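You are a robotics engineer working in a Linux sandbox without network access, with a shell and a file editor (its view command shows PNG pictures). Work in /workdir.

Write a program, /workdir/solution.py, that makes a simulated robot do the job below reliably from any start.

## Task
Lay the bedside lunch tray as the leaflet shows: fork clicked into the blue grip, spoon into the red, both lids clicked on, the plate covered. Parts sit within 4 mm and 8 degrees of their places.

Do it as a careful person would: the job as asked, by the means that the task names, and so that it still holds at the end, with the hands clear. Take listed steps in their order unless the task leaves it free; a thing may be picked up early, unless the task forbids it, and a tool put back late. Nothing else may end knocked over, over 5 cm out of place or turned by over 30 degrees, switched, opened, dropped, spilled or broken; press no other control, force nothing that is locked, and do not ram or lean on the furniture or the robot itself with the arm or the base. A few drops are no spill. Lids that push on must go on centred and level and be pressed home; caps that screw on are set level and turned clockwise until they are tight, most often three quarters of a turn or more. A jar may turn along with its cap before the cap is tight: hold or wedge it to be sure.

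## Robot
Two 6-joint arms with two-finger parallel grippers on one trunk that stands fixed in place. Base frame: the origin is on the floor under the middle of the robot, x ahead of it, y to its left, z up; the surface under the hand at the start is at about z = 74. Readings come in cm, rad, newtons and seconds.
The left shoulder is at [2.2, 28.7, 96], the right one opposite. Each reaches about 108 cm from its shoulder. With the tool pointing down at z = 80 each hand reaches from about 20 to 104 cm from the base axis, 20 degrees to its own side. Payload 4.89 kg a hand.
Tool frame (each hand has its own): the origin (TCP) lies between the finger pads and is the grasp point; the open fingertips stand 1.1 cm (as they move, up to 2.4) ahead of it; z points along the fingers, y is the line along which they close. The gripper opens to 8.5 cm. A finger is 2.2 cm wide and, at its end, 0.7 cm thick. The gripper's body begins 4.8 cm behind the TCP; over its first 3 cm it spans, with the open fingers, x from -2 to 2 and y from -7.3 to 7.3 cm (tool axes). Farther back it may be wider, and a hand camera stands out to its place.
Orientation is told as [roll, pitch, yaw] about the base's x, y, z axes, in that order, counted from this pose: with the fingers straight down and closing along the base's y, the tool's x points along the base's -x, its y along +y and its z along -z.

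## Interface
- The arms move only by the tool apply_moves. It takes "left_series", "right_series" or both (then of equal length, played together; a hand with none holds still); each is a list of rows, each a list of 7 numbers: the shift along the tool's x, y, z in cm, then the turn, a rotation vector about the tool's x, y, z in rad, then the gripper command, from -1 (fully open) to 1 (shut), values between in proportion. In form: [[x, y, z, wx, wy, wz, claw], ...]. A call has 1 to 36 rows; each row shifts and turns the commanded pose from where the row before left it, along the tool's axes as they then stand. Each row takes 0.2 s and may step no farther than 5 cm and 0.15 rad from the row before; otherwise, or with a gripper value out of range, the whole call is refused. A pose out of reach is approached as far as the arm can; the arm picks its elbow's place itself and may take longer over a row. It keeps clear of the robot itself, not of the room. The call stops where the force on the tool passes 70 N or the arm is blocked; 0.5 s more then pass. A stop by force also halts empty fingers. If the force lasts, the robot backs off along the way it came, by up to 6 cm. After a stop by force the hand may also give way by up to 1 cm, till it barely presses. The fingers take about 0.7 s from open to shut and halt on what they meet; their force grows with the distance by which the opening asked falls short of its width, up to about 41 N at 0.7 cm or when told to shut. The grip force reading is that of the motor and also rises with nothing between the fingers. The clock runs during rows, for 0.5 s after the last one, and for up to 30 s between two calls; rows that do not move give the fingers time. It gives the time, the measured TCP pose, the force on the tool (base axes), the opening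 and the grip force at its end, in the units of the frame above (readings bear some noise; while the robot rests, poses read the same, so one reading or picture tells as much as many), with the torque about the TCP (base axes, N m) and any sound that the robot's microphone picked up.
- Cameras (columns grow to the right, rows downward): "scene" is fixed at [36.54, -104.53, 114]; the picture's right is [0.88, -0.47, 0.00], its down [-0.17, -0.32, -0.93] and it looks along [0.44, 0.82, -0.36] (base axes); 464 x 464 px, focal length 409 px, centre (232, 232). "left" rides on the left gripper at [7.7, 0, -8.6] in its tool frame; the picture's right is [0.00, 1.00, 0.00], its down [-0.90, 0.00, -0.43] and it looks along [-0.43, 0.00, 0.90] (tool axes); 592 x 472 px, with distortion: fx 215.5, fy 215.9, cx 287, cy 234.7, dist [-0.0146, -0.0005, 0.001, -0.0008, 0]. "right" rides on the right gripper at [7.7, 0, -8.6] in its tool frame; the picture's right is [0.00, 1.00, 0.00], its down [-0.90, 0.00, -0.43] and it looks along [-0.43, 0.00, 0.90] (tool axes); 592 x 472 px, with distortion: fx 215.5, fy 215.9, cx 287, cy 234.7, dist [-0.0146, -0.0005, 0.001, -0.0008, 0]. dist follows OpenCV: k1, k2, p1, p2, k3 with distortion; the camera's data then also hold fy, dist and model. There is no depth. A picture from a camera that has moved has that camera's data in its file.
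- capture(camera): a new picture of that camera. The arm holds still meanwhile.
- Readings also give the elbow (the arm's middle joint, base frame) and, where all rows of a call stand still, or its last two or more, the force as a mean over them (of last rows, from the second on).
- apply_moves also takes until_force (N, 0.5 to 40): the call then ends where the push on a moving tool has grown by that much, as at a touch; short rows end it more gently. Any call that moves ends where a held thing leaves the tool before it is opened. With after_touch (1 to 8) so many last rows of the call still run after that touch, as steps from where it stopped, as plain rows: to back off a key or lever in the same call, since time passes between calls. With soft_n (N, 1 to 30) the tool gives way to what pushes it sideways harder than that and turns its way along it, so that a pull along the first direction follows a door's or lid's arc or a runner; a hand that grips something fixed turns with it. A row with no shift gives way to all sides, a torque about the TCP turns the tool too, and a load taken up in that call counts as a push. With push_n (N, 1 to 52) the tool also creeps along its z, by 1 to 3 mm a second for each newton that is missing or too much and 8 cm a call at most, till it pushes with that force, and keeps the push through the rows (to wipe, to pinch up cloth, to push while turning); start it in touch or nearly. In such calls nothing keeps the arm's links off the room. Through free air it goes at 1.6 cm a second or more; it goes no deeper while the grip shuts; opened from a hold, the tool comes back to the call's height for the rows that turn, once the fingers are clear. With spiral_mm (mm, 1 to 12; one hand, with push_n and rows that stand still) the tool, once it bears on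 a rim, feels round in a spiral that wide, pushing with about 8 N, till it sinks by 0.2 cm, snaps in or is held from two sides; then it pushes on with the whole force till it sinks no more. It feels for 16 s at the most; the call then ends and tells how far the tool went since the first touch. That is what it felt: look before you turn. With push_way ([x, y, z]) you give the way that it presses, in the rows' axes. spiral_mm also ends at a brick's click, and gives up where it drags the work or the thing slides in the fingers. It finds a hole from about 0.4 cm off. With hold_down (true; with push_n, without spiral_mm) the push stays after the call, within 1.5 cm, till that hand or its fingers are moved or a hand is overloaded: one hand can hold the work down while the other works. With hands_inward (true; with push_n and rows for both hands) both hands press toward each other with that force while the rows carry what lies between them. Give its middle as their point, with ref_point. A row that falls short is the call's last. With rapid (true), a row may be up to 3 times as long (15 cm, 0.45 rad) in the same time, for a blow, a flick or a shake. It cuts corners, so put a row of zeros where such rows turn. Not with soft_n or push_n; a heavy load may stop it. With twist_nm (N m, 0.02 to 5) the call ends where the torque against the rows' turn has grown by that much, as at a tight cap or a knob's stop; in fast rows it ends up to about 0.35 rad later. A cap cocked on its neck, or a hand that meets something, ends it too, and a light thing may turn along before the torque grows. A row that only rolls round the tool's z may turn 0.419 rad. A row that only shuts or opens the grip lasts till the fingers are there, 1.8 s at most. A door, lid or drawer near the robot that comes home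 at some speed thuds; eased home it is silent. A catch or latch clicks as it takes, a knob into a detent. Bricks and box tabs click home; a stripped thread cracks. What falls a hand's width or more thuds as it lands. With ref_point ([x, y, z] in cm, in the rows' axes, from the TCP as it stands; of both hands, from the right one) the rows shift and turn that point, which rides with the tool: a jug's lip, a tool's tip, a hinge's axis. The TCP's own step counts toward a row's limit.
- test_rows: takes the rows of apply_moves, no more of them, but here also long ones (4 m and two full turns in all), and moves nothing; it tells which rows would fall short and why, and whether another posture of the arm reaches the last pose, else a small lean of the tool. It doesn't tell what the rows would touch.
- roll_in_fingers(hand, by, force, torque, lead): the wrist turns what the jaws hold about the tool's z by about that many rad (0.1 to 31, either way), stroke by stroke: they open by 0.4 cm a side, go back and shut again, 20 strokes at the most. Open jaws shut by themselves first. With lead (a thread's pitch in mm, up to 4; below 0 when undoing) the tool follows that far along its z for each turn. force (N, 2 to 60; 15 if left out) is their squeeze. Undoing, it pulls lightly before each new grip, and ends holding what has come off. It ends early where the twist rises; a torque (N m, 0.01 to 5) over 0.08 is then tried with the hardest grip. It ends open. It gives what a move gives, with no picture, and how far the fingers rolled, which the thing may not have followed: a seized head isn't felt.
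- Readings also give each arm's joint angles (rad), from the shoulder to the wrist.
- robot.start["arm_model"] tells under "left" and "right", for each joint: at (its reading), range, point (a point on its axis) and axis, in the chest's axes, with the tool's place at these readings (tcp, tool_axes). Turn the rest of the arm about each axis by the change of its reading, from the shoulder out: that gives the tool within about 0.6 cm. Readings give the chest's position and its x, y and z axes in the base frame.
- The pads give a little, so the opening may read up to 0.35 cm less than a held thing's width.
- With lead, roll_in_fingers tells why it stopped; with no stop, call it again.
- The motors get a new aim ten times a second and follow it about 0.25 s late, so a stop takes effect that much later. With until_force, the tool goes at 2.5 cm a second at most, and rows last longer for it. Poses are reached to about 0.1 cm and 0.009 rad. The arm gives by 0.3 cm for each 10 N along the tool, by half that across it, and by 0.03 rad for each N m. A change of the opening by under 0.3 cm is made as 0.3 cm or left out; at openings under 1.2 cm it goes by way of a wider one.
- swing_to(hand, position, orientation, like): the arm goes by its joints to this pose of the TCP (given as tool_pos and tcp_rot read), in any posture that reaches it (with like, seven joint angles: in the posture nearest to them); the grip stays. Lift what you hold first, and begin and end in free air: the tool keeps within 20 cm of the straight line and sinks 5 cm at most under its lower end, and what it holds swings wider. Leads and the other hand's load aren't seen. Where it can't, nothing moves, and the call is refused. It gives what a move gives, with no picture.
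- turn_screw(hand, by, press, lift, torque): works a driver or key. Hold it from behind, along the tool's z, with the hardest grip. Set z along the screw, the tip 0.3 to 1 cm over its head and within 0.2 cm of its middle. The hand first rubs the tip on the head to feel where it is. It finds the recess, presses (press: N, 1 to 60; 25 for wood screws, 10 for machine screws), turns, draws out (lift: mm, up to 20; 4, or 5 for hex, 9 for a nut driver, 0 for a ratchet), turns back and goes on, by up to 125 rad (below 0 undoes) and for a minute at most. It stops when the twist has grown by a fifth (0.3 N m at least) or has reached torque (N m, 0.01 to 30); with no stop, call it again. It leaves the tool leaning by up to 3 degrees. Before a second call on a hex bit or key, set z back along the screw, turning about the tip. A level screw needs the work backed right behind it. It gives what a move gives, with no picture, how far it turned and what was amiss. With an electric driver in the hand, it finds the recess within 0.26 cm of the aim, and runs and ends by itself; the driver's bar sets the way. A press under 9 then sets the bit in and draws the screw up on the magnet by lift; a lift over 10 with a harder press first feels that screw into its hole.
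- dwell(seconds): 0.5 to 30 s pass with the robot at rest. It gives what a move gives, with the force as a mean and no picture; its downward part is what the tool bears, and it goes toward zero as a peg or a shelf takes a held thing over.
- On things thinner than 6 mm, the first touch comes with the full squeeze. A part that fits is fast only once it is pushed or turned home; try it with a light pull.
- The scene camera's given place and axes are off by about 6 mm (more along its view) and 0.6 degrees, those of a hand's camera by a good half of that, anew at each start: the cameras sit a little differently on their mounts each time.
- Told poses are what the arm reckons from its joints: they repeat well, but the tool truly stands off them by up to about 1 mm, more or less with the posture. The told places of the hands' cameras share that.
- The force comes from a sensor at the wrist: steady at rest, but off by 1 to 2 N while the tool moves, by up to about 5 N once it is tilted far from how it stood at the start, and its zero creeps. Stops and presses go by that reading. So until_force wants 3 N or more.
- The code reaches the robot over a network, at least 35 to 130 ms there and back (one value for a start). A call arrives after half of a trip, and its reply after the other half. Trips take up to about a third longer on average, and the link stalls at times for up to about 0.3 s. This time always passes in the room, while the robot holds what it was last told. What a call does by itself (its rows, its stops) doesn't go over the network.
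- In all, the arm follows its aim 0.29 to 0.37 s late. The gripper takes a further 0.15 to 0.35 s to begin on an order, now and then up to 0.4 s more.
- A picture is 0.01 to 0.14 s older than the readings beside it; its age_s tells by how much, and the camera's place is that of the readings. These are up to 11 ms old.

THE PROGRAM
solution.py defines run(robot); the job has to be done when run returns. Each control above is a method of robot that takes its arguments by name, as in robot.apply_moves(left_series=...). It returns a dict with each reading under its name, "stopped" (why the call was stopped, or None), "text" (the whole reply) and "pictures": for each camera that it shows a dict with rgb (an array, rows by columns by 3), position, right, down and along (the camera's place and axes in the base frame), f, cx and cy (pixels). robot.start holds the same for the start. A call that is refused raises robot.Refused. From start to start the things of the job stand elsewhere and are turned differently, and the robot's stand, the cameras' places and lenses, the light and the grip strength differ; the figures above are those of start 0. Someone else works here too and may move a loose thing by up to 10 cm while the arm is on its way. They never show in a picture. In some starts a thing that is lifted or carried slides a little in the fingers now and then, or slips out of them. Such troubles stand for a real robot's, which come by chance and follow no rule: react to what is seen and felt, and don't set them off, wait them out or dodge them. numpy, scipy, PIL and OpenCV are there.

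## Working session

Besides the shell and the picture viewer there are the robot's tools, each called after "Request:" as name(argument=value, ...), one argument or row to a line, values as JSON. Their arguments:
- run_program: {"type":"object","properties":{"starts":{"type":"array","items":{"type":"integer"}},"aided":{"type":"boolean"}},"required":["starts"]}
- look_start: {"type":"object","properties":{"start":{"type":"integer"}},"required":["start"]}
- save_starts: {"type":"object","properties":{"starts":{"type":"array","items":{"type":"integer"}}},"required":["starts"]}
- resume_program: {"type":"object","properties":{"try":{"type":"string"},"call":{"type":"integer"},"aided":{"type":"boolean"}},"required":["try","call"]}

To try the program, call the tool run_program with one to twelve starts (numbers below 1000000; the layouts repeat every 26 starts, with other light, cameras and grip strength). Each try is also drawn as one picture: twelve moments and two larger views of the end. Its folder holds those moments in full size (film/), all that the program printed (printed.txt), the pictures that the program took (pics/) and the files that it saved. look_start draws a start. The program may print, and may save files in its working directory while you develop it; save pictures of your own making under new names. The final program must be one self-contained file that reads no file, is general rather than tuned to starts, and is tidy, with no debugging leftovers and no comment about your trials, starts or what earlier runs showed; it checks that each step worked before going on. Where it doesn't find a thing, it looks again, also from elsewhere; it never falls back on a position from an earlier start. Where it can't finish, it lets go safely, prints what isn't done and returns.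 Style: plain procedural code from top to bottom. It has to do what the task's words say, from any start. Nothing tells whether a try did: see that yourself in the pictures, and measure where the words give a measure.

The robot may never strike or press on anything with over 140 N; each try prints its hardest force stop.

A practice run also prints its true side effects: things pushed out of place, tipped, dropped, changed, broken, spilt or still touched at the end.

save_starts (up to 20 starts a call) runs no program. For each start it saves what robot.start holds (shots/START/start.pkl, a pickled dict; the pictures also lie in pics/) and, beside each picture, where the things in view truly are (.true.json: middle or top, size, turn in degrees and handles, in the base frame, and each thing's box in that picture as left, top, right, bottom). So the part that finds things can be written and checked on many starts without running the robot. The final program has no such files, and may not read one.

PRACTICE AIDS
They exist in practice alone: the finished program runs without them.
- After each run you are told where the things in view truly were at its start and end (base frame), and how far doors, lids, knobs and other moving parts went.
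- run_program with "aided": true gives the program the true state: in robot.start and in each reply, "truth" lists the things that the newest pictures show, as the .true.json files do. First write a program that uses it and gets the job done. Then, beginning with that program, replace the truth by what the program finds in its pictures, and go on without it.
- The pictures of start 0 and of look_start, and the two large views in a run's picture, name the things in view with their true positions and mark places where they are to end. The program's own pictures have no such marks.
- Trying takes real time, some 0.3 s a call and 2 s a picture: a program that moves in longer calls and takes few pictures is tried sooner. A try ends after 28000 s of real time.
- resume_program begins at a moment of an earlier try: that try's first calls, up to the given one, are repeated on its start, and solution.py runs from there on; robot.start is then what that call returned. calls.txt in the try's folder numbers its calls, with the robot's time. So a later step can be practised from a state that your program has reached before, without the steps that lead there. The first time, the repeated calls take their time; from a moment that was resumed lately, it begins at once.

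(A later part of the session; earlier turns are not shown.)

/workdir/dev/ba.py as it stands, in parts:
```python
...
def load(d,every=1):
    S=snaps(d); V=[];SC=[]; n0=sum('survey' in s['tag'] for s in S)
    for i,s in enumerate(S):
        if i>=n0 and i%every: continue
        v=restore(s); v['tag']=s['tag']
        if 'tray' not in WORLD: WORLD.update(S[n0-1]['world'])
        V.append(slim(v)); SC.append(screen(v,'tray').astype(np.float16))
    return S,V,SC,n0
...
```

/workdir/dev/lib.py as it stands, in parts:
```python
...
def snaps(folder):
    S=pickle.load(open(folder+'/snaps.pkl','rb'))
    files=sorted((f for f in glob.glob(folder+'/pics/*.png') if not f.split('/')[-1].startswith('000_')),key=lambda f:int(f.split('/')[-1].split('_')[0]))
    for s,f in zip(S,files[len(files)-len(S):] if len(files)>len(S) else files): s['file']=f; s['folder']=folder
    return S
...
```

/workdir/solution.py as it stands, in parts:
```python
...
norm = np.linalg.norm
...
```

```bash
cd /workdir; ls runs/020_start0 | head -20; sed -n 1,140p runs/020_start1/log.txt | cut -c1-200; cat dev/t_show.py dev/t_err.py; sed -n 1,30p dev/carve.py
```

```text
calls.txt
film
film.png
log.txt
pics
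printed.txt
snaps.pkl
solution.py
   0.0  > survey ()
   0.0    .1 r 8  [ 46.   -50.07 102.99] F [-0.5 -0.2 -0.1] w 8.52 g 0.1   
   2.3    .2 l 7  [ 67.97  42.05 106.95] F [0. 0. 0.] w 8.52 g 0.1   
   4.5    photo 3 left overview:
   4.5    .4 l 7  [ 87.99  37.95 106.98] F [-0.1  0.8 -0.4] w 8.52 g 0.2   
   6.7    photo 5 left overview:
   6.7    .6 l 9  [ 85.96  10.08 106.95] F [-0.2  0.8  0. ] w 8.52 g 0.0   
   9.3    photo 7 left overview:
   9.3    .8 l 6  [ 67.99   8.07 106.94] F [0.4 0.6 0. ] w 8.52 g 0.0   
  11.3    photo 9 left overview:
  11.3    .10 l 13  [ 45.85  49.93 103.06] F [ 0.1 -0.2  0.2] w 8.52 g 0.1   
  14.9    .11 r 7  [ 67.97 -42.02 107.  ] F [-0.5 -0.5 -0.1] w 8.52 g 0.1   
  17.0    photo 12 right overview:
  17.0    .13 r 7  [ 88.03 -37.91 107.01] F [-0.8 -0.2  0. ] w 8.52 g 0.1   
  19.2    photo 14 right overview:
  19.2    .15 r 8  [ 86.02 -10.   107.04] F [-0.1 -0.7 -0.3] w 8.52 g 0.0   
  21.7    photo 16 right overview:
  21.7    .17 r 6  [ 67.98  -8.01 106.94] F [ 0.  -0.7 -0.1] w 8.52 g 0.2   
  23.7    photo 18 right overview:
  23.7      = fit (tray, (v3, v5, v7, v9 ..), <65.90 0.90 74.00 | -92.0 0.0 0.0>, (2, 2, 0, 0 ..)) -> (<66.75 1.15 74.00 | -91.0 0.0 0.0>, 0.80) 
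  23.7    = find_anywhere (tray, (v3, v5, v7, v9 ..)) -> (<66.75 1.15 74.00 | -91.0 0.0 0.0>, 0.80) 
  23.7      = fit (leaflet, (v3, v5, v7, v9 ..), <97.33 -4.00 74.00 | -90.0 0.0 0.0>, (0.50, 0.50, 0, 0 ..)) -> (<97.40 -3.86 74.00 | -90.8 0.0 0.0>, 0.42) 
  23.7      = fit (leaflet, (v3, v5, v7, v9 ..), <80.67 1.33 74.00 | -92.0 0.0 0.0>, (0.50, 0.50, 0, 0 ..)) -> (<80.73 1.39 74.00 | -92.2 0.0 0.0>, 0.29) 
  23.7      = fit (leaflet, (v3, v5, v7, v9 ..), <80.67 1.67 74.00 | -94.0 0.0 0.0>, (0.50, 0.50, 0, 0 ..)) -> (<80.55 1.70 74.00 | -93.3 0.0 0.0>, 0.32) 
  23.7      = fit (leaflet, (v3, v5, v7, v9 ..), <97.00 0.33 74.00 | -90.0 0.0 0.0>, (0.50, 0.50, 0, 0 ..)) -> (<97.07 0.16 74.00 | -89.8 0.0 0.0>, 0.45) 
  23.7    = find_anywhere (leaflet, (v3, v5, v7, v9 ..)) -> (<97.07 0.16 74.00 | -89.8 0.0 0.0>, 0.45) 
  23.7      = fit (plate, (v3, v5, v7, v9 ..), <64.30 -38.97 74.00 | 38.0 0.0 0.0>, (0.50, 0.50, 0, 0 ..)) -> (<64.40 -38.65 74.00 | 36.3 0.0 0.0>, 0.08) 
  23.7      = fit (plate, (v3, v5, v7, v9 ..), <61.73 -42.00 74.00 | -22.0 0.0 0.0>, (0.50, 0.50, 0, 0 ..)) -> (<61.64 -42.21 74.00 | -19.4 0.0 0.0>, 0.06) 
  23.7      = fit (plate, (v3, v5, v7, v9 ..), <57.30 -39.20 74.00 | -140.0 0.0 0.0>, (0.50, 0.50, 0, 0 ..)) -> (<57.28 -39.11 74.00 | -140.6 0.0 0.0>, 0.06) 
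  23.7      = fit (plate, (v3, v5, v7, v9 ..), <59.63 -41.07 74.00 | -80.0 0.0 0.0>, (0.50, 0.50, 0, 0 ..)) -> (<59.65 -41.13 74.00 | -79.4 0.0 0.0>, 0.05) 
  23.7      = fit (plate, (v3, v5, v7, v9 ..), <68.27 33.60 74.00 | -96.0 0.0 0.0>, (0.50, 0.50, 0, 0 ..)) -> (<68.15 33.76 74.00 | -97.3 0.0 0.0>, 0.64) 
  23.7      = fit (plate, (v3, v5, v7, v9 ..), <68.27 33.13 74.00 | -84.0 0.0 0.0>, (0.50, 0.50, 0, 0 ..)) -> (<68.15 33.76 74.00 | -89.3 0.0 0.0>, 0.61) 
  23.7      = fit (plate, (v3, v5, v7, v9 ..), <68.27 33.60 74.00 | -96.0 0.0 0.0>, (0.50, 0.50, 0, 0 ..)) -> (<68.15 33.76 74.00 | -97.3 0.0 0.0>, 0.64) 
  23.7      = fit (plate, (v3, v5, v7, v9 ..), <66.63 31.73 74.00 | -44.0 0.0 0.0>, (0.50, 0.50, 0, 0 ..)) -> (<66.74 31.94 74.00 | -47.1 0.0 0.0>, 0.14) 
  23.7    = find_anywhere (plate, (v3, v5, v7, v9 ..)) -> (<68.15 33.76 74.00 | -97.3 0.0 0.0>, 0.64) 4s
  23.7      = fit (cover, (v3, v5, v7, v9 ..), <69.20 -50.63 74.00 | 0.0 0.0 0.0>, (0.50, 0.50, 0, 0 ..)) -> (<69.14 -50.54 74.00 | 0.0 0.0 0.0>, 0.07) 
  23.7      = fit (cover, (v3, v5, v7, v9 ..), <69.67 -46.20 74.00 | 0.0 0.0 0.0>, (0.50, 0.50, 0, 0 ..)) -> (<69.51 -46.20 74.00 | 0.0 0.0 0.0>, 0.10) 
  23.7      = fit (cover, (v3, v5, v7, v9 ..), <69.67 -46.20 74.00 | 0.0 0.0 0.0>, (0.50, 0.50, 0, 0 ..)) -> (<69.51 -46.20 74.00 | 0.0 0.0 0.0>, 0.10) 
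  23.7      = fit (cover, (v3, v5, v7, v9 ..), <72.70 -53.20 74.00 | 0.0 0.0 0.0>, (0.50, 0.50, 0, 0 ..)) -> (<72.73 -53.37 74.00 | 0.0 0.0 0.0>, 0.06) 
  23.7      = fit (cover, (v3, v5, v7, v9 ..), <98.13 36.17 74.00 | 0.0 0.0 0.0>, (0.50, 0.50, 0, 0 ..)) -> (<98.13 36.34 74.00 | 0.0 0.0 0.0>, 0.69) 
  23.7      = fit (cover, (v3, v5, v7, v9 ..), <97.90 35.93 74.00 | 0.0 0.0 0.0>, (0.50, 0.50, 0, 0 ..)) -> (<98.13 36.34 74.00 | 0.0 0.0 0.0>, 0.69) 
  23.7      = fit (cover, (v3, v5, v7, v9 ..), <98.37 36.40 74.00 | 0.0 0.0 0.0>, (0.50, 0.50, 0, 0 ..)) -> (<98.13 36.34 74.00 | 0.0 0.0 0.0>, 0.69) 
  23.7      = fit (cover, (v3, v5, v7, v9 ..), <97.43 36.17 74.00 | 0.0 0.0 0.0>, (0.50, 0.50, 0, 0 ..)) -> (<98.13 36.34 74.00 | 0.0 0.0 0.0>, 0.69) 
  23.7    = find_anywhere (cover, (v3, v5, v7, v9 ..)) -> (<98.13 36.34 74.00 | 0.0 0.0 0.0>, 0.69) 
  23.7      = fit (holder, (v3, v5, v7, v9 ..), <70.60 -28.00 74.00 | 170.0 0.0 0.0>, (0.50, 0.50, 0, 0 ..)) -> (<70.74 -28.07 74.00 | 171.2 0.0 0.0>, 0.66) 
  23.7      = fit (holder, (v3, v5, v7, v9 ..), <70.60 -27.53 74.00 | 164.0 0.0 0.0>, (0.50, 0.50, 0, 0 ..)) -> (<70.74 -28.06 74.00 | 171.1 0.0 0.0>, 0.65) 
  23.7      = fit (holder, (v3, v5, v7, v9 ..), <69.90 -35.93 74.00 | 74.0 0.0 0.0>, (0.50, 0.50, 0, 0 ..)) -> (<69.87 -35.81 74.00 | 73.3 0.0 0.0>, 0.14) 
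  23.7      = fit (holder, (v3, v5, v7, v9 ..), <70.60 -28.47 74.00 | 6.0 0.0 0.0>, (0.50, 0.50, 0, 0 ..)) -> (<70.74 -28.10 74.00 | 1.4 0.0 0.0>, 0.41) 
  23.7      = fit (holder, (v3, v5, v7, v9 ..), <60.10 55.07 74.00 | 96.0 0.0 0.0>, (0.50, 0.50, 0, 0 ..)) -> (<60.02 55.06 74.00 | 92.7 0.0 0.0>, 0.17) 
  23.7      = fit (holder, (v3, v5, v7, v9 ..), <60.10 53.67 74.00 | 96.0 0.0 0.0>, (0.50, 0.50, 0, 0 ..)) -> (<59.94 53.72 74.00 | 94.1 0.0 0.0>, 0.12) 
  23.7      = fit (holder, (v3, v5, v7, v9 ..), <61.27 60.20 74.00 | 106.0 0.0 0.0>, (0.50, 0.50, 0, 0 ..)) -> (<61.16 60.21 74.00 | 106.5 0.0 0.0>, 0.07) 
  23.7      = fit (holder, (v3, v5, v7, v9 ..), <59.87 50.87 74.00 | 86.0 0.0 0.0>, (0.50, 0.50, 0, 0 ..)) -> (<59.77 50.77 74.00 | 84.3 0.0 0.0>, 0.09) 
  23.7    = find_anywhere (holder, (v3, v5, v7, v9 ..)) -> (<70.74 -28.07 74.00 | 171.2 0.0 0.0>, 0.66) 
  23.7      = fit (bowl, (v3, v5, v7, v9 ..), <88.57 -27.30 74.00 | 0.0 0.0 0.0>, (0.50, 0.50, 0, 0 ..)) -> (<88.61 -27.26 74.00 | 0.0 0.0 0.0>, 0.63) 
  23.7      = fit (bowl, (v3, v5, v7, v9 ..), <88.33 -26.83 74.00 | 0.0 0.0 0.0>, (0.50, 0.50, 0, 0 ..)) -> (<88.61 -27.26 74.00 | 0.0 0.0 0.0>, 0.62) 
  23.7      = fit (bowl, (v3, v5, v7, v9 ..), <88.57 -27.30 74.00 | 0.0 0.0 0.0>, (0.50, 0.50, 0, 0 ..)) -> (<88.61 -27.26 74.00 | 0.0 0.0 0.0>, 0.63) 
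  23.7      = fit (bowl, (v3, v5, v7, v9 ..), <87.63 -27.07 74.00 | 0.0 0.0 0.0>, (0.50, 0.50, 0, 0 ..)) -> (<88.18 -27.10 74.00 | 0.0 0.0 0.0>, 0.45) 
  23.7      = fit (bowl, (v3, v5, v7, v9 ..), <101.17 3.73 74.00 | 0.0 0.0 0.0>, (0.50, 0.50, 0, 0 ..)) -> (<100.99 3.67 74.00 | 0.0 0.0 0.0>, 0.25) 
  23.7      = fit (bowl, (v3, v5, v7, v9 ..), <101.17 3.73 74.00 | 0.0 0.0 0.0>, (0.50, 0.50, 0, 0 ..)) -> (<100.99 3.67 74.00 | 0.0 0.0 0.0>, 0.25) 
  23.7      = fit (bowl, (v3, v5, v7, v9 ..), <108.40 15.87 74.00 | 0.0 0.0 0.0>, (0.50, 0.50, 0, 0 ..)) -> (<108.62 15.67 74.00 | 0.0 0.0 0.0>, 0.14) 
  23.7      = fit (bowl, (v3, v5, v7, v9 ..), <100.93 2.10 74.00 | 0.0 0.0 0.0>, (0.50, 0.50, 0, 0 ..)) -> (<100.98 2.02 74.00 | 0.0 0.0 0.0>, 0.26) 
  23.7    = find_anywhere (bowl, (v3, v5, v7, v9 ..)) -> (<88.61 -27.26 74.00 | 0.0 0.0 0.0>, 0.63) 
  23.7      = fit (bowl lid, (v3, v5, v7, v9 ..), <73.40 -48.53 74.00 | 0.0 0.0 0.0>, (0.50, 0.50, 0, 0 ..)) -> (<73.33 -48.62 74.00 | 0.0 0.0 0.0>, 0.67) 
  23.7      = fit (bowl lid, (v3, v5, v7, v9 ..), <73.40 -48.77 74.00 | 0.0 0.0 0.0>, (0.50, 0.50, 0, 0 ..)) -> (<73.33 -48.62 74.00 | 0.0 0.0 0.0>, 0.67) 
  23.7      = fit (bowl lid, (v3, v5, v7, v9 ..), <72.93 -48.53 74.00 | 0.0 0.0 0.0>, (0.50, 0.50, 0, 0 ..)) -> (<73.32 -48.62 74.00 | 0.0 0.0 0.0>, 0.67) 
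  23.7      = fit (bowl lid, (v3, v5, v7, v9 ..), <73.87 -48.53 74.00 | 0.0 0.0 0.0>, (0.50, 0.50, 0, 0 ..)) -> (<73.33 -48.62 74.00 | 0.0 0.0 0.0>, 0.67) 
  23.7    = find_anywhere (bowl lid, (v3, v5, v7, v9 ..)) -> (<73.32 -48.62 74.00 | 0.0 0.0 0.0>, 0.67) 
  23.7      = fit (spout lid, (v3, v5, v7, v9 ..), <71.07 -39.20 74.00 | -28.0 0.0 0.0>, (0.50, 0.50, 0, 0 ..)) -> (<71.01 -39.16 74.00 | -1.6 0.0 0.0>, 0.47) 
  23.7      = fit (spout lid, (v3, v5, v7, v9 ..), <71.07 -38.73 74.00 | 122.0 0.0 0.0>, (0.50, 0.50, 0, 0 ..)) -> (<71.00 -39.12 74.00 | 134.0 0.0 0.0>, 0.54) 
  23.7      = fit (spout lid, (v3, v5, v7, v9 ..), <70.83 -39.43 74.00 | -47.0 0.0 0.0>, (0.50, 0.50, 0, 0 ..)) -> (<71.01 -39.14 74.00 | -62.9 0.0 0.0>, 0.46) 
  23.7      = fit (spout lid, (v3, v5, v7, v9 ..), <70.13 -39.20 74.00 | 41.0 0.0 0.0>, (0.50, 0.50, 0, 0 ..)) -> (<70.79 -39.17 74.00 | 19.9 0.0 0.0>, 0.41) 
  23.7      = fit (spout lid, (v3, v5, v7, v9 ..), <60.10 55.30 74.00 | 90.0 0.0 0.0>, (0.50, 0.50, 0, 0 ..)) -> (<59.97 55.10 74.00 | 93.8 0.0 0.0>, 0.22) 
  23.7      = fit (spout lid, (v3, v5, v7, v9 ..), <62.20 54.37 74.00 | -146.0 0.0 0.0>, (0.50, 0.50, 0, 0 ..)) -> (<62.53 54.22 74.00 | -138.6 0.0 0.0>, 0.15) 
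  23.7      = fit (spout lid, (v3, v5, v7, v9 ..), <62.43 56.70 74.00 | -32.0 0.0 0.0>, (0.50, 0.50, 0, 0 ..)) -> (<62.51 56.48 74.00 | -40.3 0.0 0.0>, 0.16) 
  23.7      = fit (spout lid, (v3, v5, v7, v9 ..), <60.10 53.43 74.00 | 73.0 0.0 0.0>, (0.50, 0.50, 0, 0 ..)) -> (<59.86 53.37 74.00 | 68.3 0.0 0.0>, 0.13) 
  23.7    = find_anywhere (spout lid, (v3, v5, v7, v9 ..)) -> (<71.00 -39.12 74.00 | 134.0 0.0 0.0>, 0.54) 
  23.7      = fit (blue grip, (v3, v5, v7, v9 ..), <68.97 -31.73 74.00 | 0.0 0.0 0.0>, (0.50, 0.50, 0, 0 ..)) -> (<69.03 -31.73 74.00 | 0.0 0.0 0.0>, 0.21) 
  23.7      = fit (blue grip, (v3, v5, v7, v9 ..), <69.43 -24.50 74.00 | 0.0 0.0 0.0>, (0.50, 0.50, 0, 0 ..)) -> (<69.37 -24.35 74.00 | 0.0 0.0 0.0>, 0.14) 
  23.7      = fit (blue grip, (v3, v5, v7, v9 ..), <69.43 -30.33 74.00 | 0.0 0.0 0.0>, (0.50, 0.50, 0, 0 ..)) -> (<69.39 -30.26 74.00 | 0.0 0.0 0.0>, 0.23) 
  23.7      = fit (blue grip, (v3, v5, v7, v9 ..), <72.23 -24.97 74.00 | 0.0 0.0 0.0>, (0.50, 0.50, 0, 0 ..)) -> (<72.39 -24.72 74.00 | 0.0 0.0 0.0>, 0.05) 
  23.7      = fit (blue grip, (v3, v5, v7, v9 ..), <61.27 53.20 74.00 | 0.0 0.0 0.0>, (0.50, 0.50, 0, 0 ..)) -> (<61.24 53.21 74.00 | 0.0 0.0 0.0>, 0.76) 
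  23.7      = fit (blue grip, (v3, v5, v7, v9 ..), <61.03 51.10 74.00 | 0.0 0.0 0.0>, (0.50, 0.50, 0, 0 ..)) -> (<61.21 51.20 74.00 | 0.0 0.0 0.0>, 0.26) 
  23.7      = fit (blue grip, (v3, v5, v7, v9 ..), <61.97 56.70 74.00 | 0.0 0.0 0.0>, (0.50, 0.50, 0, 0 ..)) -> (<61.48 56.92 74.00 | 0.0 0.0 0.0>, 0.12) 
  23.7    = find_anywhere (blue grip, (v3, v5, v7, v9 ..)) -> (<61.24 53.21 74.00 | 0.0 0.0 0.0>, 0.76) 
  23.7      = fit (red grip, (v3, v5, v7, v9 ..), <75.27 -48.07 74.00 | 0.0 0.0 0.0>, (0.50, 0.50, 0, 0 ..)) -> (<75.34 -48.15 74.00 | 0.0 0.0 0.0>, 0.04) 
  23.7      = fit (red grip, (v3, v5, v7, v9 ..), <75.03 -46.67 74.00 | 0.0 0.0 0.0>, (0.50, 0.50, 0, 0 ..)) -> (<75.21 -46.55 74.00 | 0.0 0.0 0.0>, 0.05) 
  23.7      = fit (red grip, (v3, v5, v7, v9 ..), <76.90 -46.20 74.00 | 0.0 0.0 0.0>, (0.50, 0.50, 0, 0 ..)) -> (<76.71 -46.25 74.00 | 0.0 0.0 0.0>, 0.03) 
  23.7      = fit (red grip, (v3, v5, v7, v9 ..), <75.73 -49.93 74.00 | 0.0 0.0 0.0>, (0.50, 0.50, 0, 0 ..)) -> (<75.82 -49.85 74.00 | 0.0 0.0 0.0>, 0.04) 
  23.7      = fit (red grip, (v3, v5, v7, v9 ..), <55.90 54.13 74.00 | 0.0 0.0 0.0>, (0.50, 0.50, 0, 0 ..)) -> (<55.89 54.17 74.00 | 0.0 0.0 0.0>, 0.72) 
  23.7      = fit (red grip, (v3, v5, v7, v9 ..), <56.83 51.80 74.00 | 0.0 0.0 0.0>, (0.50, 0.50, 0, 0 ..)) -> (<56.40 52.16 74.00 | 0.0 0.0 0.0>, 0.20) 
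  23.7      = fit (red grip, (v3, v5, v7, v9 ..), <71.77 29.40 74.00 | 0.0 0.0 0.0>, (0.50, 0.50, 0, 0 ..)) -> (<71.84 29.48 74.00 | 0.0 0.0 0.0>, 0.13) 
  23.7      = fit (red grip, (v3, v5, v7, v9 ..), <64.30 28.23 74.00 | 0.0 0.0 0.0>, (0.50, 0.50, 0, 0 ..)) -> (<64.25 28.29 74.00 | 0.0 0.0 0.0>, 0.11) 
  23.7    = find_anywhere (red grip, (v3, v5, v7, v9 ..)) -> (<55.89 54.17 74.00 | 0.0 0.0 0.0>, 0.72) 
  23.7      = fit (pot, (v3, v5, v7, v9 ..), <90.90 -6.07 74.00 | 0.0 0.0 0.0>, (0.50, 0.50, 0, 0 ..)) -> (<91.00 -6.25 74.00 | 0.0 0.0 0.0>, 0.67) 
  23.7      = fit (pot, (v3, v5, v7, v9 ..), <90.90 -6.77 74.00 | 0.0 0.0 0.0>, (0.50, 0.50, 0, 0 ..)) -> (<91.00 -6.25 74.00 | 0.0 0.0 0.0>, 0.67) 
  23.7      = fit (pot, (v3, v5, v7, v9 ..), <60.33 -39.43 74.00 | 0.0 0.0 0.0>, (0.50, 0.50, 0, 0 ..)) -> (<60.25 -39.33 74.00 | 0.0 0.0 0.0>, 0.31) 
  23.7      = fit (pot, (v3, v5, v7, v9 ..), <91.37 -6.07 74.00 | 0.0 0.0 0.0>, (0.50, 0.50, 0, 0 ..)) -> (<91.00 -6.25 74.00 | 0.0 0.0 0.0>, 0.67) 
  23.7      = fit (pot, (v3, v5, v7, v9 ..), <70.13 34.30 74.00 | 0.0 0.0 0.0>, (0.50, 0.50, 0, 0 ..)) -> (<70.48 34.08 74.00 | 0.0 0.0 0.0>, 0.23) 
  23.7      = fit (pot, (v3, v5, v7, v9 ..), <70.37 34.77 74.00 | 0.0 0.0 0.0>, (0.50, 0.50, 0, 0 ..)) -> (<70.54 34.78 74.00 | 0.0 0.0 0.0>, 0.22) 
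  23.7      = fit (pot, (v3, v5, v7, v9 ..), <70.37 35.47 74.00 | 0.0 0.0 0.0>, (0.50, 0.50, 0, 0 ..)) -> (<70.54 35.41 74.00 | 0.0 0.0 0.0>, 0.17) 
  23.7      = fit (pot, (v3, v5, v7, v9 ..), <56.13 17.73 74.00 | 0.0 0.0 0.0>, (0.50, 0.50, 0, 0 ..)) -> (<56.10 17.91 74.00 | 0.0 0.0 0.0>, 0.09) 
  23.7    = find_anywhere (pot, (v3, v5, v7, v9 ..)) -> (<91.00 -6.25 74.00 | 0.0 0.0 0.0>, 0.67) 
  23.7      = fit (card, (v3, v5, v7, v9 ..), <88.57 2.33 74.80 | -104.0 0.0 0.0>, (0.50, 0.50, 0, 0 ..)) -> (<88.65 2.51 74.80 | -109.2 0.0 0.0>, 0.31) 
  23.7      = fit (card, (v3, v5, v7, v9 ..), <88.33 1.63 74.80 | -116.0 0.0 0.0>, (0.50, 0.50, 0, 0 ..)) -> (<88.34 1.83 74.80 | -113.6 0.0 0.0>, 0.25) 
  23.7      = fit (card, (v3, v5, v7, v9 ..), <89.50 0.23 74.80 | -74.0 0.0 0.0>, (0.50, 0.50, 0, 0 ..)) -> (<89.80 -0.11 74.80 | -71.9 0.0 0.0>, 0.10) 
  23.7      = fit (card, (v3, v5, v7, v9 ..), <90.20 1.63 74.80 | -64.0 0.0 0.0>, (0.50, 0.50, 0, 0 ..)) -> (<90.38 1.32 74.80 | -65.3 0.0 0.0>, 0.07) 
  23.7      = fit (card, (v3, v5, v7, v9 ..), <89.03 4.20 74.80 | -102.0 0.0 0.0>, (0.50, 0.50, 0, 0 ..)) -> (<89.27 4.21 74.80 | -102.2 0.0 0.0>, 0.69) 
  23.7      = fit (card, (v3, v5, v7, v9 ..), <89.03 4.67 74.80 | -104.0 0.0 0.0>, (0.50, 0.50, 0, 0 ..)) -> (<89.03 4.25 74.80 | -108.0 0.0 0.0>, 0.55) 
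  23.7      = fit (card, (v3, v5, v7, v9 ..), <89.03 3.03 74.80 | -98.0 0.0 0.0>, (0.50, 0.50, 0, 0 ..)) -> (<89.15 3.39 74.80 | -100.4 0.0 0.0>, 0.38) 
  23.7      = fit (card, (v3, v5, v7, v9 ..), <89.97 3.97 74.80 | -126.0 0.0 0.0>, (0.50, 0.50, 0, 0 ..)) -> (<89.89 4.05 74.80 | -122.3 0.0 0.0>, 0.20) 
  23.7    = find_anywhere (card, (v3, v5, v7, v9 ..)) -> (<89.27 4.21 74.80 | -102.2 0.0 0.0>, 0.69) 
  23.7      = fit (beaker, (v3, v5, v7, v9 ..), <58.93 -27.30 74.00 | 0.0 0.0 0.0>, (0.50, 0.50, 0, 0 ..)) -> (<58.97 -27.22 74.00 | 0.0 0.0 0.0>, 0.70) 
  23.7      = fit (beaker, (v3, v5, v7, v9 ..), <86.00 -22.87 74.00 | 0.0 0.0 0.0>, (0.50, 0.50, 0, 0 ..)) -> (<86.19 -23.11 74.00 | 0.0 0.0 0.0>, 0.24) 
  23.7      = fit (beaker, (v3, v5, v7, v9 ..), <58.70 -18.67 74.00 | 0.0 0.0 0.0>, (0.50, 0.50, 0, 0 ..)) -> (<58.61 -18.82 74.00 | 0.0 0.0 0.0>, 0.20) 
  23.7      = fit (beaker, (v3, v5, v7, v9 ..), <86.70 -6.30 74.00 | 0.0 0.0 0.0>, (0.50, 0.50, 0, 0 ..)) -> (<86.82 -6.26 74.00 | 0.0 0.0 0.0>, 0.20) 
  23.7      = fit (beaker, (v3, v5, v7, v9 ..), <112.60 23.10 74.00 | 0.0 0.0 0.0>, (0.50, 0.50, 0, 0 ..)) -> (<112.74 23.27 74.00 | 0.0 0.0 0.0>, 0.16) 
  23.7      = fit (beaker, (v3, v5, v7, v9 ..), <48.67 58.10 74.00 | 0.0 0.0 0.0>, (0.50, 0.50, 0, 0 ..)) -> (<48.95 58.12 74.00 | 0.0 0.0 0.0>, 0.17) 
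  23.7      = fit (beaker, (v3, v5, v7, v9 ..), <112.60 28.00 74.00 | 0.0 0.0 0.0>, (0.50, 0.50, 0, 0 ..)) -> (<112.47 28.24 74.00 | 0.0 0.0 0.0>, 0.17) 
  23.7      = fit (beaker, (v3, v5, v7, v9 ..), <47.73 4.20 74.00 | 0.0 0.0 0.0>, (0.50, 0.50, 0, 0 ..)) -> (<48.11 4.17 74.00 | 0.0 0.0 0.0>, 0.19) 
  23.7    = find_anywhere (beaker, (v3, v5, v7, v9 ..)) -> (<58.97 -27.22 74.00 | 0.0 0.0 0.0>, 0.70) 
  23.7      = fit (cup, (v3, v5, v7, v9 ..), <90.90 -17.03 74.00 | 0.0 0.0 0.0>, (0.50, 0.50, 0, 0 ..)) -> (<91.09 -16.96 74.00 | 0.0 0.0 0.0>, 0.74) 
  23.7      = fit (cup, (v3, v5, v7, v9 ..), <98.60 -13.30 74.00 | 0.0 0.0 0.0>, (0.50, 0.50, 0, 0 ..)) -> (<98.77 -13.31 74.00 | 0.0 0.0 0.0>, 0.14) 
  23.7      = fit (cup, (v3, v5, v7, v9 ..), <98.60 -18.67 74.00 | 0.0 0.0 0.0>, (0.50, 0.50, 0, 0 ..)) -> (<98.71 -18.41 74.00 | 0.0 0.0 0.0>, 0.12) 
  23.7      = fit (cup, (v3, v5, v7, v9 ..), <60.10 -45.50 74.00 | 0.0 0.0 0.0>, (0.50, 0.50, 0, 0 ..)) -> (<60.15 -45.20 74.00 | 0.0 0.0 0.0>, 0.30) 
  23.7      = fit (cup, (v3, v5, v7, v9 ..), <111.67 16.80 74.00 | 0.0 0.0 0.0>, (0.50, 0.50, 0, 0 ..)) -> (<111.97 16.66 74.00 | 0.0 0.0 0.0>, 0.30) 
  23.7      = fit (cup, (v3, v5, v7, v9 ..), <98.13 12.83 74.00 | 0.0 0.0 0.0>, (0.50, 0.50, 0, 0 ..)) -> (<98.04 12.80 74.00 | 0.0 0.0 0.0>, 0.37) 
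  23.7      = fit (cup, (v3, v5, v7, v9 ..), <74.10 42.00 74.00 | 0.0 0.0 0.0>, (0.50, 0.50, 0, 0 ..)) -> (<74.03 41.79 74.00 | 0.0 0.0 0.0>, 0.13) 
  23.7      = fit (cup, (v3, v5, v7, v9 ..), <74.57 41.53 74.00 | 0.0 0.0 0.0>, (0.50, 0.50, 0, 0 ..)) -> (<74.46 41.44 74.00 | 0.0 0.0 0.0>, 0.12) 
  23.7    = find_anywhere (cup, (v3, v5, v7, v9 ..)) -> (<91.09 -16.96 74.00 | 0.0 0.0 0.0>, 0.74) 
  23.7      = fit (rest, (v3, v5, v7, v9 ..), <60.10 -40.83 74.00 | 160.0 0.0 0.0>, (0.50, 0.50, 0, 0 ..)) -> (<60.14 -40.91 74.00 | 160.5 0.0 0.0>, 0.69) 
  23.7      = fit (rest, (v3, v5, v7, v9 ..), <60.80 -38.97 74.00 | -18.0 0.0 0.0>, (0.50, 0.50, 0, 0 ..)) -> (<60.89 -38.79 74.00 | -19.5 0.0 0.0>, 0.61) 
  23.7      = fit (rest, (v3, v5, v7, v9 ..), <61.27 -37.80 74.00 | -20.0 0.0 0.0>, (0.50, 0.50, 0, 0 ..)) -> (<61.30 -37.66 74.00 | -19.7 0.0 0.0>, 0.55) 
  23.7      = fit (rest, (v3, v5, v7, v9 ..), <59.87 -41.77 74.00 | 162.0 0.0 0.0>, (0.50, 0.50, 0, 0 ..)) -> (<59.89 -41.61 74.00 | 160.5 0.0 0.0>, 0.68) 
  23.7      = fit (rest, (v3, v5, v7, v9 ..), <78.53 17.50 74.00 | -6.0 0.0 0.0>, (0.50, 0.50, 0, 0 ..)) -> (<78.59 17.56 74.00 | -7.3 0.0 0.0>, 0.24) 
  23.7      = fit (rest, (v3, v5, v7, v9 ..), <78.07 17.73 74.00 | 0.0 0.0 0.0>, (0.50, 0.50, 0, 0 ..)) -> (<78.11 17.68 74.00 | 0.0 0.0 0.0>, 0.24) 
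  23.7      = fit (rest, (v3, v5, v7, v9 ..), <78.07 13.53 74.00 | 180.0 0.0 0.0>, (0.50, 0.50, 0, 0 ..)) -> (<78.11 13.64 74.00 | -179.8 0.0 0.0>, 0.23) 
  23.7      = fit (rest, (v3, v5, v7, v9 ..), <78.53 13.77 74.00 | -176.0 0.0 0.0>, (0.50, 0.50, 0, 0 ..)) -> (<78.59 13.84 74.00 | -173.9 0.0 0.0>, 0.23) 
  23.7    = find_anywhere (rest, (v3, v5, v7, v9 ..)) -> (<60.14 -40.91 74.00 | 160.5 0.0 0.0>, 0.69) 19s
  23.7      = fit (spoon, (v3, v5, v7, v9 ..), <62.44 -42.01 75.40 | 160.5 0.0 0.0>, (0.50, 0.50, 0, 0 ..)) -> (<62.38 -42.07 75.40 | 160.5 0.0 0.0>, 0.67) 
  23.7      = fit (spoon, (v3, v5, v7, v9 ..), <57.34 -41.01 75.40 | 158.5 0.0 0.0>, (0.50, 0.50, 0, 0 ..)) -> (<57.50 -40.80 75.40 | 159.7 0.0 0.0>, 0.55) 
from carve import *
ims=[]
for a in sys.argv[2:]:
    d,ids=a.split(':'); S={s['id']:s for s in snaps('../runs/'+d)}
    for i in map(int,ids.split(',')):
        s=S[min(S,key=lambda k:abs(k-i))]; v=restore(s); n=[x.split(':')[1] for x in s['tag'].split('/') if x.split(':')[1]]
        im=draw(v,[(n[0],WORLD[n[0]])] if n and n[0] in WORLD and sys.argv[1]!='0' else [],1,text=' '*12+'%s %d'%(s['tag'].split('/')[0],s['id']))[:360,70:520]; ims.append(im)
grid(ims,4)
from carve import *
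import collections
R=collections.defaultdict(list)
for d in sys.argv[1:]:
    for s in snaps(d):
        tag=s['tag'].split('/')[0]; fn,n=tag.split(':')
        if fn not in('take','check_place') or s['held']: continue
        T=truths(s)
        if n not in T or distance(T[n],s['world'][n])>1.5: continue
        v=restore(s); 
        start=T[n]@pose(.15,-.1,0,3 if n in TURNS else 0)
        f,g=fit(n,[v],start,standing(n)); e=(f-T[n])[:3,3]; t=tool(s['hand']); fw=np.cross(t[:3,1],[0,0,1]); 
        R[n,fn].append('%s:%.2f(%.2f %.2f%s)'%(d[-1],g,e@fw,e@t[:3,1],' %.0f°'%wrap(heading(f)-heading(T[n])) if n in TURNS else ''))
for k in sorted(R): print(k[0],k[1][0],*R[k][::1 if k[1]!='take' else 2][:7])
from lib import *
def truths(s):
    T=tw.world_of([t for t in s['truth'] if t['tilt']==0 and t['name']!='weighted grip' or t['name'].startswith('short')])
    for t in s['truth']:
        if t['name']=='weighted grip' and t['tilt']==0:
            f=pose(*t['centre'][:2],74)
            for n in CRADLES:
                if n in s['world'] and distance(s['world'][n],f)<1.5: T[n]=f
    return T
if __name__=='__main__':
  names=['blue grip','pot','cup','plate','cover','bowl','bowl lid','holder','beaker','spout lid']
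  acc={n:[0,0] for n in names}; G={}
  for n in names:
    P=np.concatenate(SOLIDS[n][:1]); R=np.hypot(P[:,0],P[:,1]).max()+.5; H=np.concatenate(SOLIDS[n])[:,2].max()+.5
    G[n]=np.meshgrid(np.arange(0,R,.04),np.arange(-.4,H,.04))
  for d in sys.argv[1:]:
    for s in snaps(d):
        if 'survey' in s['tag']: continue
        v=restore(s); T=truths(s); cam=camera_of(v)
        sm=cv2.GaussianBlur(v['tone'],(0,0),.7); dx,dy=(cv2.Sobel(sm,-1,a,1-a,scale=.125)/(sm[...,:1]+40) for a in(1,0))
        for n in names:
            if n not in T or n in [x for x,_ in HELD.values()] or distance(T[n],cam)>27 or n not in WORLD or distance(WORLD[n],T[n])>1: continue
            hid=screen(v,n); r,z=G[n]
            for a in np.arange(0,6.28,.26):
                p=place(T[n],np.stack([r*np.cos(a),r*np.sin(a),z],-1).reshape(-1,3)); q=place(T[n],np.stack([(r+1e-3)*np.cos(a+.01),(r+1e-3)*np.sin(a+.01),z],-1).reshape(-1,3))
                u=project(v,p); t=project(v,q)-u; t/=norm(t,axis=1,keepdims=True)+1e-9
                m=u.astype(np.float32).reshape(*r.shape,2); gx,gy=(cv2.remap(g,m,None,cv2.INTER_LINEAR).reshape(-1,3) for g in(dx,dy))
                e=norm(gx*t[:,1:]-gy*t[:,:1],axis=1); fr=lookup(hid,u)<p[:,2]
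                acc[n][0]+=(np.sqrt(e)*fr).reshape(r.shape); acc[n][1]+=fr.reshape(r.shape)
  pickle.dump((acc,G),open('../tmp/carve.pkl','wb'))
```

View /workdir/start0/pics/000_scene.png

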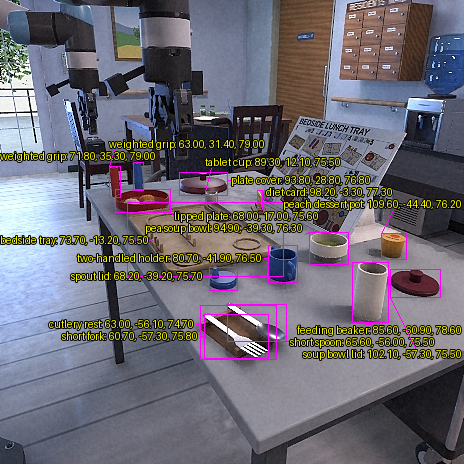

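```bash
cd /workdir; for s in 0 1 4; do echo == $s; grep -n "held thing\|!" runs/020_start$s/log.txt | cut -c1-210; tail -1 runs/020_start$s/log.txt | cut -c1-100; done; grep -n "" runs/020_start0/log.txt | grep -v "= fit\|find_anywhere" | sed -n 36,75p | cut -c1-170
```

```text
== 0
216: 156.3      .69 r 24  [67.52 -7.82 85.73] F [-0.5 -0.2 -0.7] w 0.0 g 32.9  stopped in row 19 (right hand): the held thing left the tool; the commanded pose is now th 
217: 160.9    ! put RuntimeError('the right hand was stopped on its way')
218: 160.9  ! lay RuntimeError('the right hand was stopped on its way')
299: 236.9      ! take RuntimeError('no hand can take the fork to its place')
300: 236.9    ! insert RuntimeError('no hand can take the fork to its place')
301: 236.9  ! lay RuntimeError('no hand can take the fork to its place')
486: 415.6    ! take RuntimeError('no hand can take the card to its place')
487: 415.6  ! lay RuntimeError('no hand can take the card to its place')
576: 479.9      .289 l 25  [93.08 28.35 94.39] F [ 0.5  0.4 -0.9] w 0.0 g 29.5  stopped in row 6 (left hand): the held thing left the tool; the commanded pose is now the  
577: 481.8    ! put RuntimeError('the left hand was stopped on its way')
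578: 481.8  ! lay RuntimeError('the left hand was stopped on its way')
703: 590.8        .369 r 1  [ 65.02 -27.42  82.2 ] F [ 0.2 -0.1  0.6] w 3.4 g 0.1 snap stopped in row 1 (right hand): the held thing left the tool; the commanded pose is now the 
860: 701.0    ! take RuntimeError('the spout lid cannot be grasped')
861: 701.0  ! lay RuntimeError('the spout lid cannot be grasped')
 701.0  .447 r 14  [ 45.96 -50.   102.93] F [ 1.1  0.5 -0.6] w 7.47 g 0.1   
== 1
308: 208.8    ! put RuntimeError('the blue grip does not go into its place')
309: 208.8  ! lay RuntimeError('the blue grip does not go into its place')
320: 218.7    ! take RuntimeError('no hand can take the red grip to its place')
321: 218.7  ! lay RuntimeError('no hand can take the red grip to its place')
420: 303.9    ! insert RuntimeError('the fork did not click into its grip')
421: 303.9  ! lay RuntimeError('the fork did not click into its grip')
427: 307.9      ! take RuntimeError('no hand can take the spoon to its place')
428: 307.9    ! insert RuntimeError('no hand can take the spoon to its place')
429: 307.9  ! lay RuntimeError('no hand can take the spoon to its place')
532: 392.6    ! take RuntimeError('no hand can take the card to its place')
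533: 392.6  ! lay RuntimeError('no hand can take the card to its place')
1029: 745.7      .571 r 9  [ 73.79 -11.68  88.67] F [-0.2  0.3  0.5] w 3.44 g 0.1  stopped in row 3 (right hand): the held thing left the tool; the commanded pose is now the 
 746.6  .573 r 14  [ 45.93 -49.96 102.94] F [0.  0.3 0.7] w 3.44 g 0.0   
== 4
466: 352.4      .203 r 21  [ 68.11 -23.86  81.84] F [-0.2 -0.3  0.2] w 0.0 g 20.2  stopped in row 14 (right hand): the held thing left the tool; the commanded pose is now th 
467: 356.2    ! insert RuntimeError('the right hand was stopped on its way')
468: 356.2  ! lay RuntimeError('the right hand was stopped on its way')
848: 639.5    ! put RuntimeError('the card does not go into its place')
849: 639.5  ! lay RuntimeError('the card does not go into its place')
1109: 840.4    ! put RuntimeError('the bowl does not go into its place')
1110: 840.4  ! lay RuntimeError('the bowl does not go into its place')
1206: 925.5      .681 r 11  [ 60.67 -24.21  85.11] F [ 0.3  0.1 -0.9] w 3.36 g 0.1  stopped in row 4 (right hand): the held thing left the tool; the commanded pose is now the 
1503:1158.8      .875 r 9  [ 77.22 -22.29  89.37] F [0.5 0.8 0.4] w 3.43 g 0.1  stopped in row 4 (right hand): the held thing left the tool; the commanded pose is now the 
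1160.0  .877 r 13  [ 45.97 -49.99 103.01] F [0.  1.1 0. ] w 3.43 g 0.2   
161:  79.2    .35 r 7  [ 55.96 -16.16 106.87] F [0.4 0.2 0.6] w 8.53 g 0.0   
162:  81.6    photo 36 right overview:
172:  81.6    .37 r 10  [ 73.06 -15.15  91.51] F [-0.5 -0.2  0.2] w 8.53 g 0.1   
173:  88.1    photo 38 right look_at:
174:  88.1    .39 r 10  [ 77.08 -13.49  89.52] F [-0.6  0.2 -0.4] w 8.53 g 0.0   
175:  91.2    photo 40 right look_at:
176:  91.2    .41 r 18  [ 73.23 -16.25  89.5 ] F [ 0.3 -0.1  0.8] w 8.53 g 0.1   
177:  95.8    photo 42 right look_at:
178:  95.8    .43 r 36  [ 73.03 -12.27  89.76] F [ 0.5 -0.6  0.1] w 8.53 g 0.1   
179: 104.1    photo 44 right look_at:
180: 104.1    .45 r 20  [ 46.01 -50.03 102.76] F [-0.1  0.1  0.2] w 8.53 g 0.2   
181: 109.1    .46 l 19  [ 73.02 -11.69  91.31] F [ 0.   0.7 -0.1] w 8.53 g 0.1   
182: 114.0    photo 47 left look_at:
183: 114.0    .48 l 10  [ 77.13 -13.4   89.59] F [-0.1  0.3  0.1] w 8.53 g 0.0   
184: 117.0    photo 49 left look_at:
185: 117.0    .50 l 18  [ 73.23 -10.76  89.5 ] F [-0.2  0.1 -0.3] w 8.53 g 0.1   
186: 121.6    photo 51 left look_at:
187: 121.6    .52 l 36  [ 73.08 -14.63  89.72] F [-0.1  0.4  0.1] w 8.53 g 0.0   
188: 129.8    photo 53 left look_at:
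190: 129.8    .54 l 21  [ 45.82  49.91 102.97] F [ 0.1  0.  -0.1] w 8.53 g 0.0   
191: 136.2  > lay (blue grip)
192: 136.2    = plan (blue grip, <60.57 -14.60 76.60 | -91.4 0.0 -90.0>) -> (right, <-0.00 -1.18 6.19 | -90.0 50.0 -180.0>, <0.00 0.00 0.00 | 0.0 0.0 0.0>) 
193: 136.2    > take (blue grip)
194: 136.2      = plan (blue grip, <60.57 -14.60 76.60 | -91.4 0.0 -90.0>) -> (right, <-0.00 -1.18 6.19 | -90.0 50.0 -180.0>, <0.00 0.00 0.00 | 0.0 0.0 0.0>) 
195: 136.2      .55 r 2  [ 46.01 -50.05 102.78] F [-0.3 -0.1 -0.3] w 3.88 g 0.0   
196: 138.7      .56 r 23  [71.92 31.28 86.5 ] F [ 0.1 -2.7 -0.6] w 3.88 g 0.1   
197: 144.2      photo 57 right take:blue grip
199: 144.2      = recheck (blue grip, v57) -> 0.57 
200: 144.2      .58 r 2  [71.83 32.24 85.19] F [ 0.2 -3.4 -0.5] w 3.88 g 0.0   
201: 145.6      .59 r 2  [71.83 32.36 85.24] F [ 0.  -2.7 -0.9] w 3.88 g 0.1   
202: 146.8      .60 r 2  [71.76 32.27 85.22] F [ 0.2 -3.1 -0.5] w 3.88 g 0.1   
203: 148.0      .61 r 2  [71.8  32.28 85.11] F [-0.1 -3.2 -1. ] w 3.88 g 0.1   
204: 149.2      photo 62 right take:blue grip
206: 149.2      = recheck (blue grip, v62) -> 0.07 
207: 149.2      .63 r 9 {'until_force': 4} [71.82 34.53 80.19] F [-0.3 -3.  -1.2] w 3.88 g 0.1   
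208: 152.4      photo 64 right take:blue grip
209: 152.4      .65 r 2  [71.83 34.51 80.2 ] F [ 0.1 -3.  -0.7] w 2.75 g 40.4   
210: 154.3      photo 66 right take:blue grip
211: 154.3      .67 r 5  [71.78 34.53 83.2 ] F [-0.1 -2.6 -2.1] w 2.75 g 41.7   
212: 156.3      photo 68 right take:blue grip
```

```bash
cd /workdir; for d in runs/019_start{0,5,11} runs/020_*; do echo $d $(stat -c %y $d/solution.py $d/pics/000_scene.png $d/calls.txt | cut -c12-19) $(ls $d/pics/*.png | wc -l); done; for s in 0 1 4; do grep -A1 -B3 "photo.*take:" runs/020_start$s/log.txt | grep -o "w [0-9.]* g [1-9][0-9.]*" | awk '{printf "%s/%s ",$2,$4}' | tr ' ' '\n' | uniq | head -60 | tr '\n' ' '; echo; done; cd dev; cat > t_moved.py <<'E'
from lib import *
for d in sorted(glob.glob('../runs/020_*'))+sorted(glob.glob('../runs/019_*')):
    if not os.path.exists(d+'/snaps.pkl'): continue
    S=pickle.load(open(d+'/snaps.pkl','rb')); last={}; touched=set()
    for s in S:
        if not isinstance(s,dict): break
        for n,_ in s['held'].values(): touched.add(n)
        for t in s['truth'] or []:
            if t['name']=='weighted grip': continue
            k=t['name']; c=np.array(t['centre'])
            if k in last and norm(c-last[k])>1 and not any(n.split()[-1] in k for n in touched): print(d[-10:],s['id'],s['tag'].split('/')[0],k,last[k],c)
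            last[k]=c
print([t for t in S[0]['truth']][:1] if isinstance(S[0],dict) else '')
E
python t_moved.py; python - <<'E'
import pickle
S=pickle.load(open('../runs/020_start4/snaps.pkl','rb'))
for t in S[-1]['truth']: print({k:v for k,v in t.items() if k not in('box',)})
E
```

```text
runs/019_start0 01:57:40 00:00:00 00:00:00 17
runs/019_start5 01:57:40 00:00:00 00:00:00 17
runs/019_start11 01:58:08 00:00:00 00:00:00 17
runs/020_start0 02:20:55 00:00:00 00:00:00 135
runs/020_start1 02:20:55 00:00:00 00:00:00 159
runs/020_start4 02:20:55 00:00:00 00:00:00 270
2.75/40.4 2.75/41.7 2.8/41.2 2.8/40.5 1.0/41.0 1.0/40.8 5.0/8.6 5.0/8.8 3.88/19.4 3.88/19.2 0.47/38.4 0.47/38.8 2.92/40.9 2.92/41.0 0.47/38.5 0.47/38.7 2.52/40.5 2.52/40.8 5.8/41.5 5.8/40.9 4.88/40.4 4.88/40.2 
2.8/43.7 2.8/44.1 1.0/43.6 1.0/43.9 4.96/6.5 4.96/6.9 3.88/16.1 0.48/41.6 2.96/44.1 2.96/43.5 0.4/40.9 0.4/40.4 2.44/43.5 2.44/44.4 5.8/43.8 5.8/43.3 4.76/43.4 4.76/43.8 5.6/43.9 5.6/43.8 
2.8/27.7 2.8/28.2 2.8/27.7 2.76/27.9 2.76/27.6 1.01/27.7 1.01/27.8 1.01/27.7 5.0/6.2 4.97/6.9 3.95/18.0 3.95/18.5 5.98/18.4 5.98/18.6 0.45/25.4 0.45/25.9 2.97/28.0 2.97/27.6 0.45/24.7 0.45/25.6 2.55/27.4 2.55/27.7 5.81/27.8 5.81/27.6 4.87/27.7 4.87/27.3 5.53/27.8 5.53/28.1 
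[{'name': 'bedside tray', 'centre': [68.9, -9.8, 75.5], 'size': [40.0, 28.0, 2.9], 'yaw': -89.0, 'tilt': 0, 'foot_top_z': [74.0, 76.9]}]
{'name': 'bedside tray', 'centre': [68.9, -9.8, 75.5], 'size': [40.0, 28.0, 2.9], 'yaw': -89.0, 'tilt': 0, 'foot_top_z': [74.0, 76.9]}
{'name': 'lipped plate', 'centre': [64.8, 0.7, 76.3], 'size': [16.6, 16.6, 3.2], 'yaw': -85.0, 'tilt': 0, 'foot_top_z': [74.7, 77.9]}
{'name': 'pea soup bowl', 'centre': [61.0, -24.2, 77.5], 'size': [8.4, 8.4, 4.7], 'yaw': 12.0, 'tilt': 9, 'foot_top_z': [74.3, 80.7]}
{'name': 'two-handled holder', 'centre': [77.0, -22.2, 77.2], 'size': [12.3, 5.8, 5.0], 'yaw': -90.0, 'tilt': 0, 'foot_top_z': [74.7, 79.7]}
{'name': 'peach dessert pot', 'centre': [78.7, -10.8, 76.9], 'size': [5.2, 5.2, 4.4], 'yaw': -8.0, 'tilt': 0, 'foot_top_z': [74.7, 79.1]}
{'name': 'tablet cup', 'centre': [78.6, -3.5, 76.2], 'size': [4.0, 4.0, 3.0], 'yaw': -166.0, 'tilt': 0, 'foot_top_z': [74.7, 77.7]}
{'name': 'plate cover', 'centre': [64.9, 0.8, 79.9], 'size': [17.6, 17.6, 5.5], 'yaw': -88.0, 'tilt': 0, 'foot_top_z': [77.1, 82.6]}
{'name': 'feeding beaker', 'centre': [76.9, -22.2, 79.7], 'size': [4.9, 4.9, 9.2], 'yaw': 1.0, 'tilt': 0, 'foot_top_z': [75.1, 84.3]}
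{'name': 'diet card', 'centre': [74.8, 5.0, 74.9], 'size': [6.0, 0.4, 5.0], 'yaw': 91.0, 'tilt': 90, 'foot_top_z': [74.7, 75.1]}
{'name': 'weighted grip', 'centre': [60.9, -11.8, 76.6], 'size': [2.8, 2.8, 10.0], 'yaw': -89.0, 'tilt': 90, 'foot_top_z': [75.0, 78.2]}
{'name': 'weighted grip', 'centre': [61.0, -16.5, 76.6], 'size': [2.8, 2.8, 10.0], 'yaw': 92.0, 'tilt': 90, 'foot_top_z': [74.9, 78.3]}
{'name': 'short fork', 'centre': [66.1, -29.4, 76.2], 'size': [2.5, 0.7, 13.8], 'yaw': 50.0, 'tilt': 80, 'foot_top_z': [74.7, 77.8]}
{'name': 'short spoon', 'centre': [67.6, -16.4, 76.5], 'size': [3.4, 0.6, 13.2], 'yaw': 91.0, 'tilt': 90, 'foot_top_z': [76.1, 76.9]}
{'name': 'soup bowl lid', 'centre': [60.7, -23.8, 80.6], 'size': [9.1, 9.1, 3.0], 'yaw': -131.0, 'tilt': 9, 'foot_top_z': [78.3, 82.9]}
{'name': 'spout lid', 'centre': [76.9, -22.2, 85.0], 'size': [5.6, 5.6, 3.4], 'yaw': -144.0, 'tilt': 0, 'foot_top_z': [83.3, 86.7]}
{'name': 'leaflet', 'centre': [107.7, -8.6, 87.3], 'size': [42.0, 19.3, 26.5], 'yaw': -89.0, 'tilt': 0, 'foot_top_z': [74.0, 100.5]}
```

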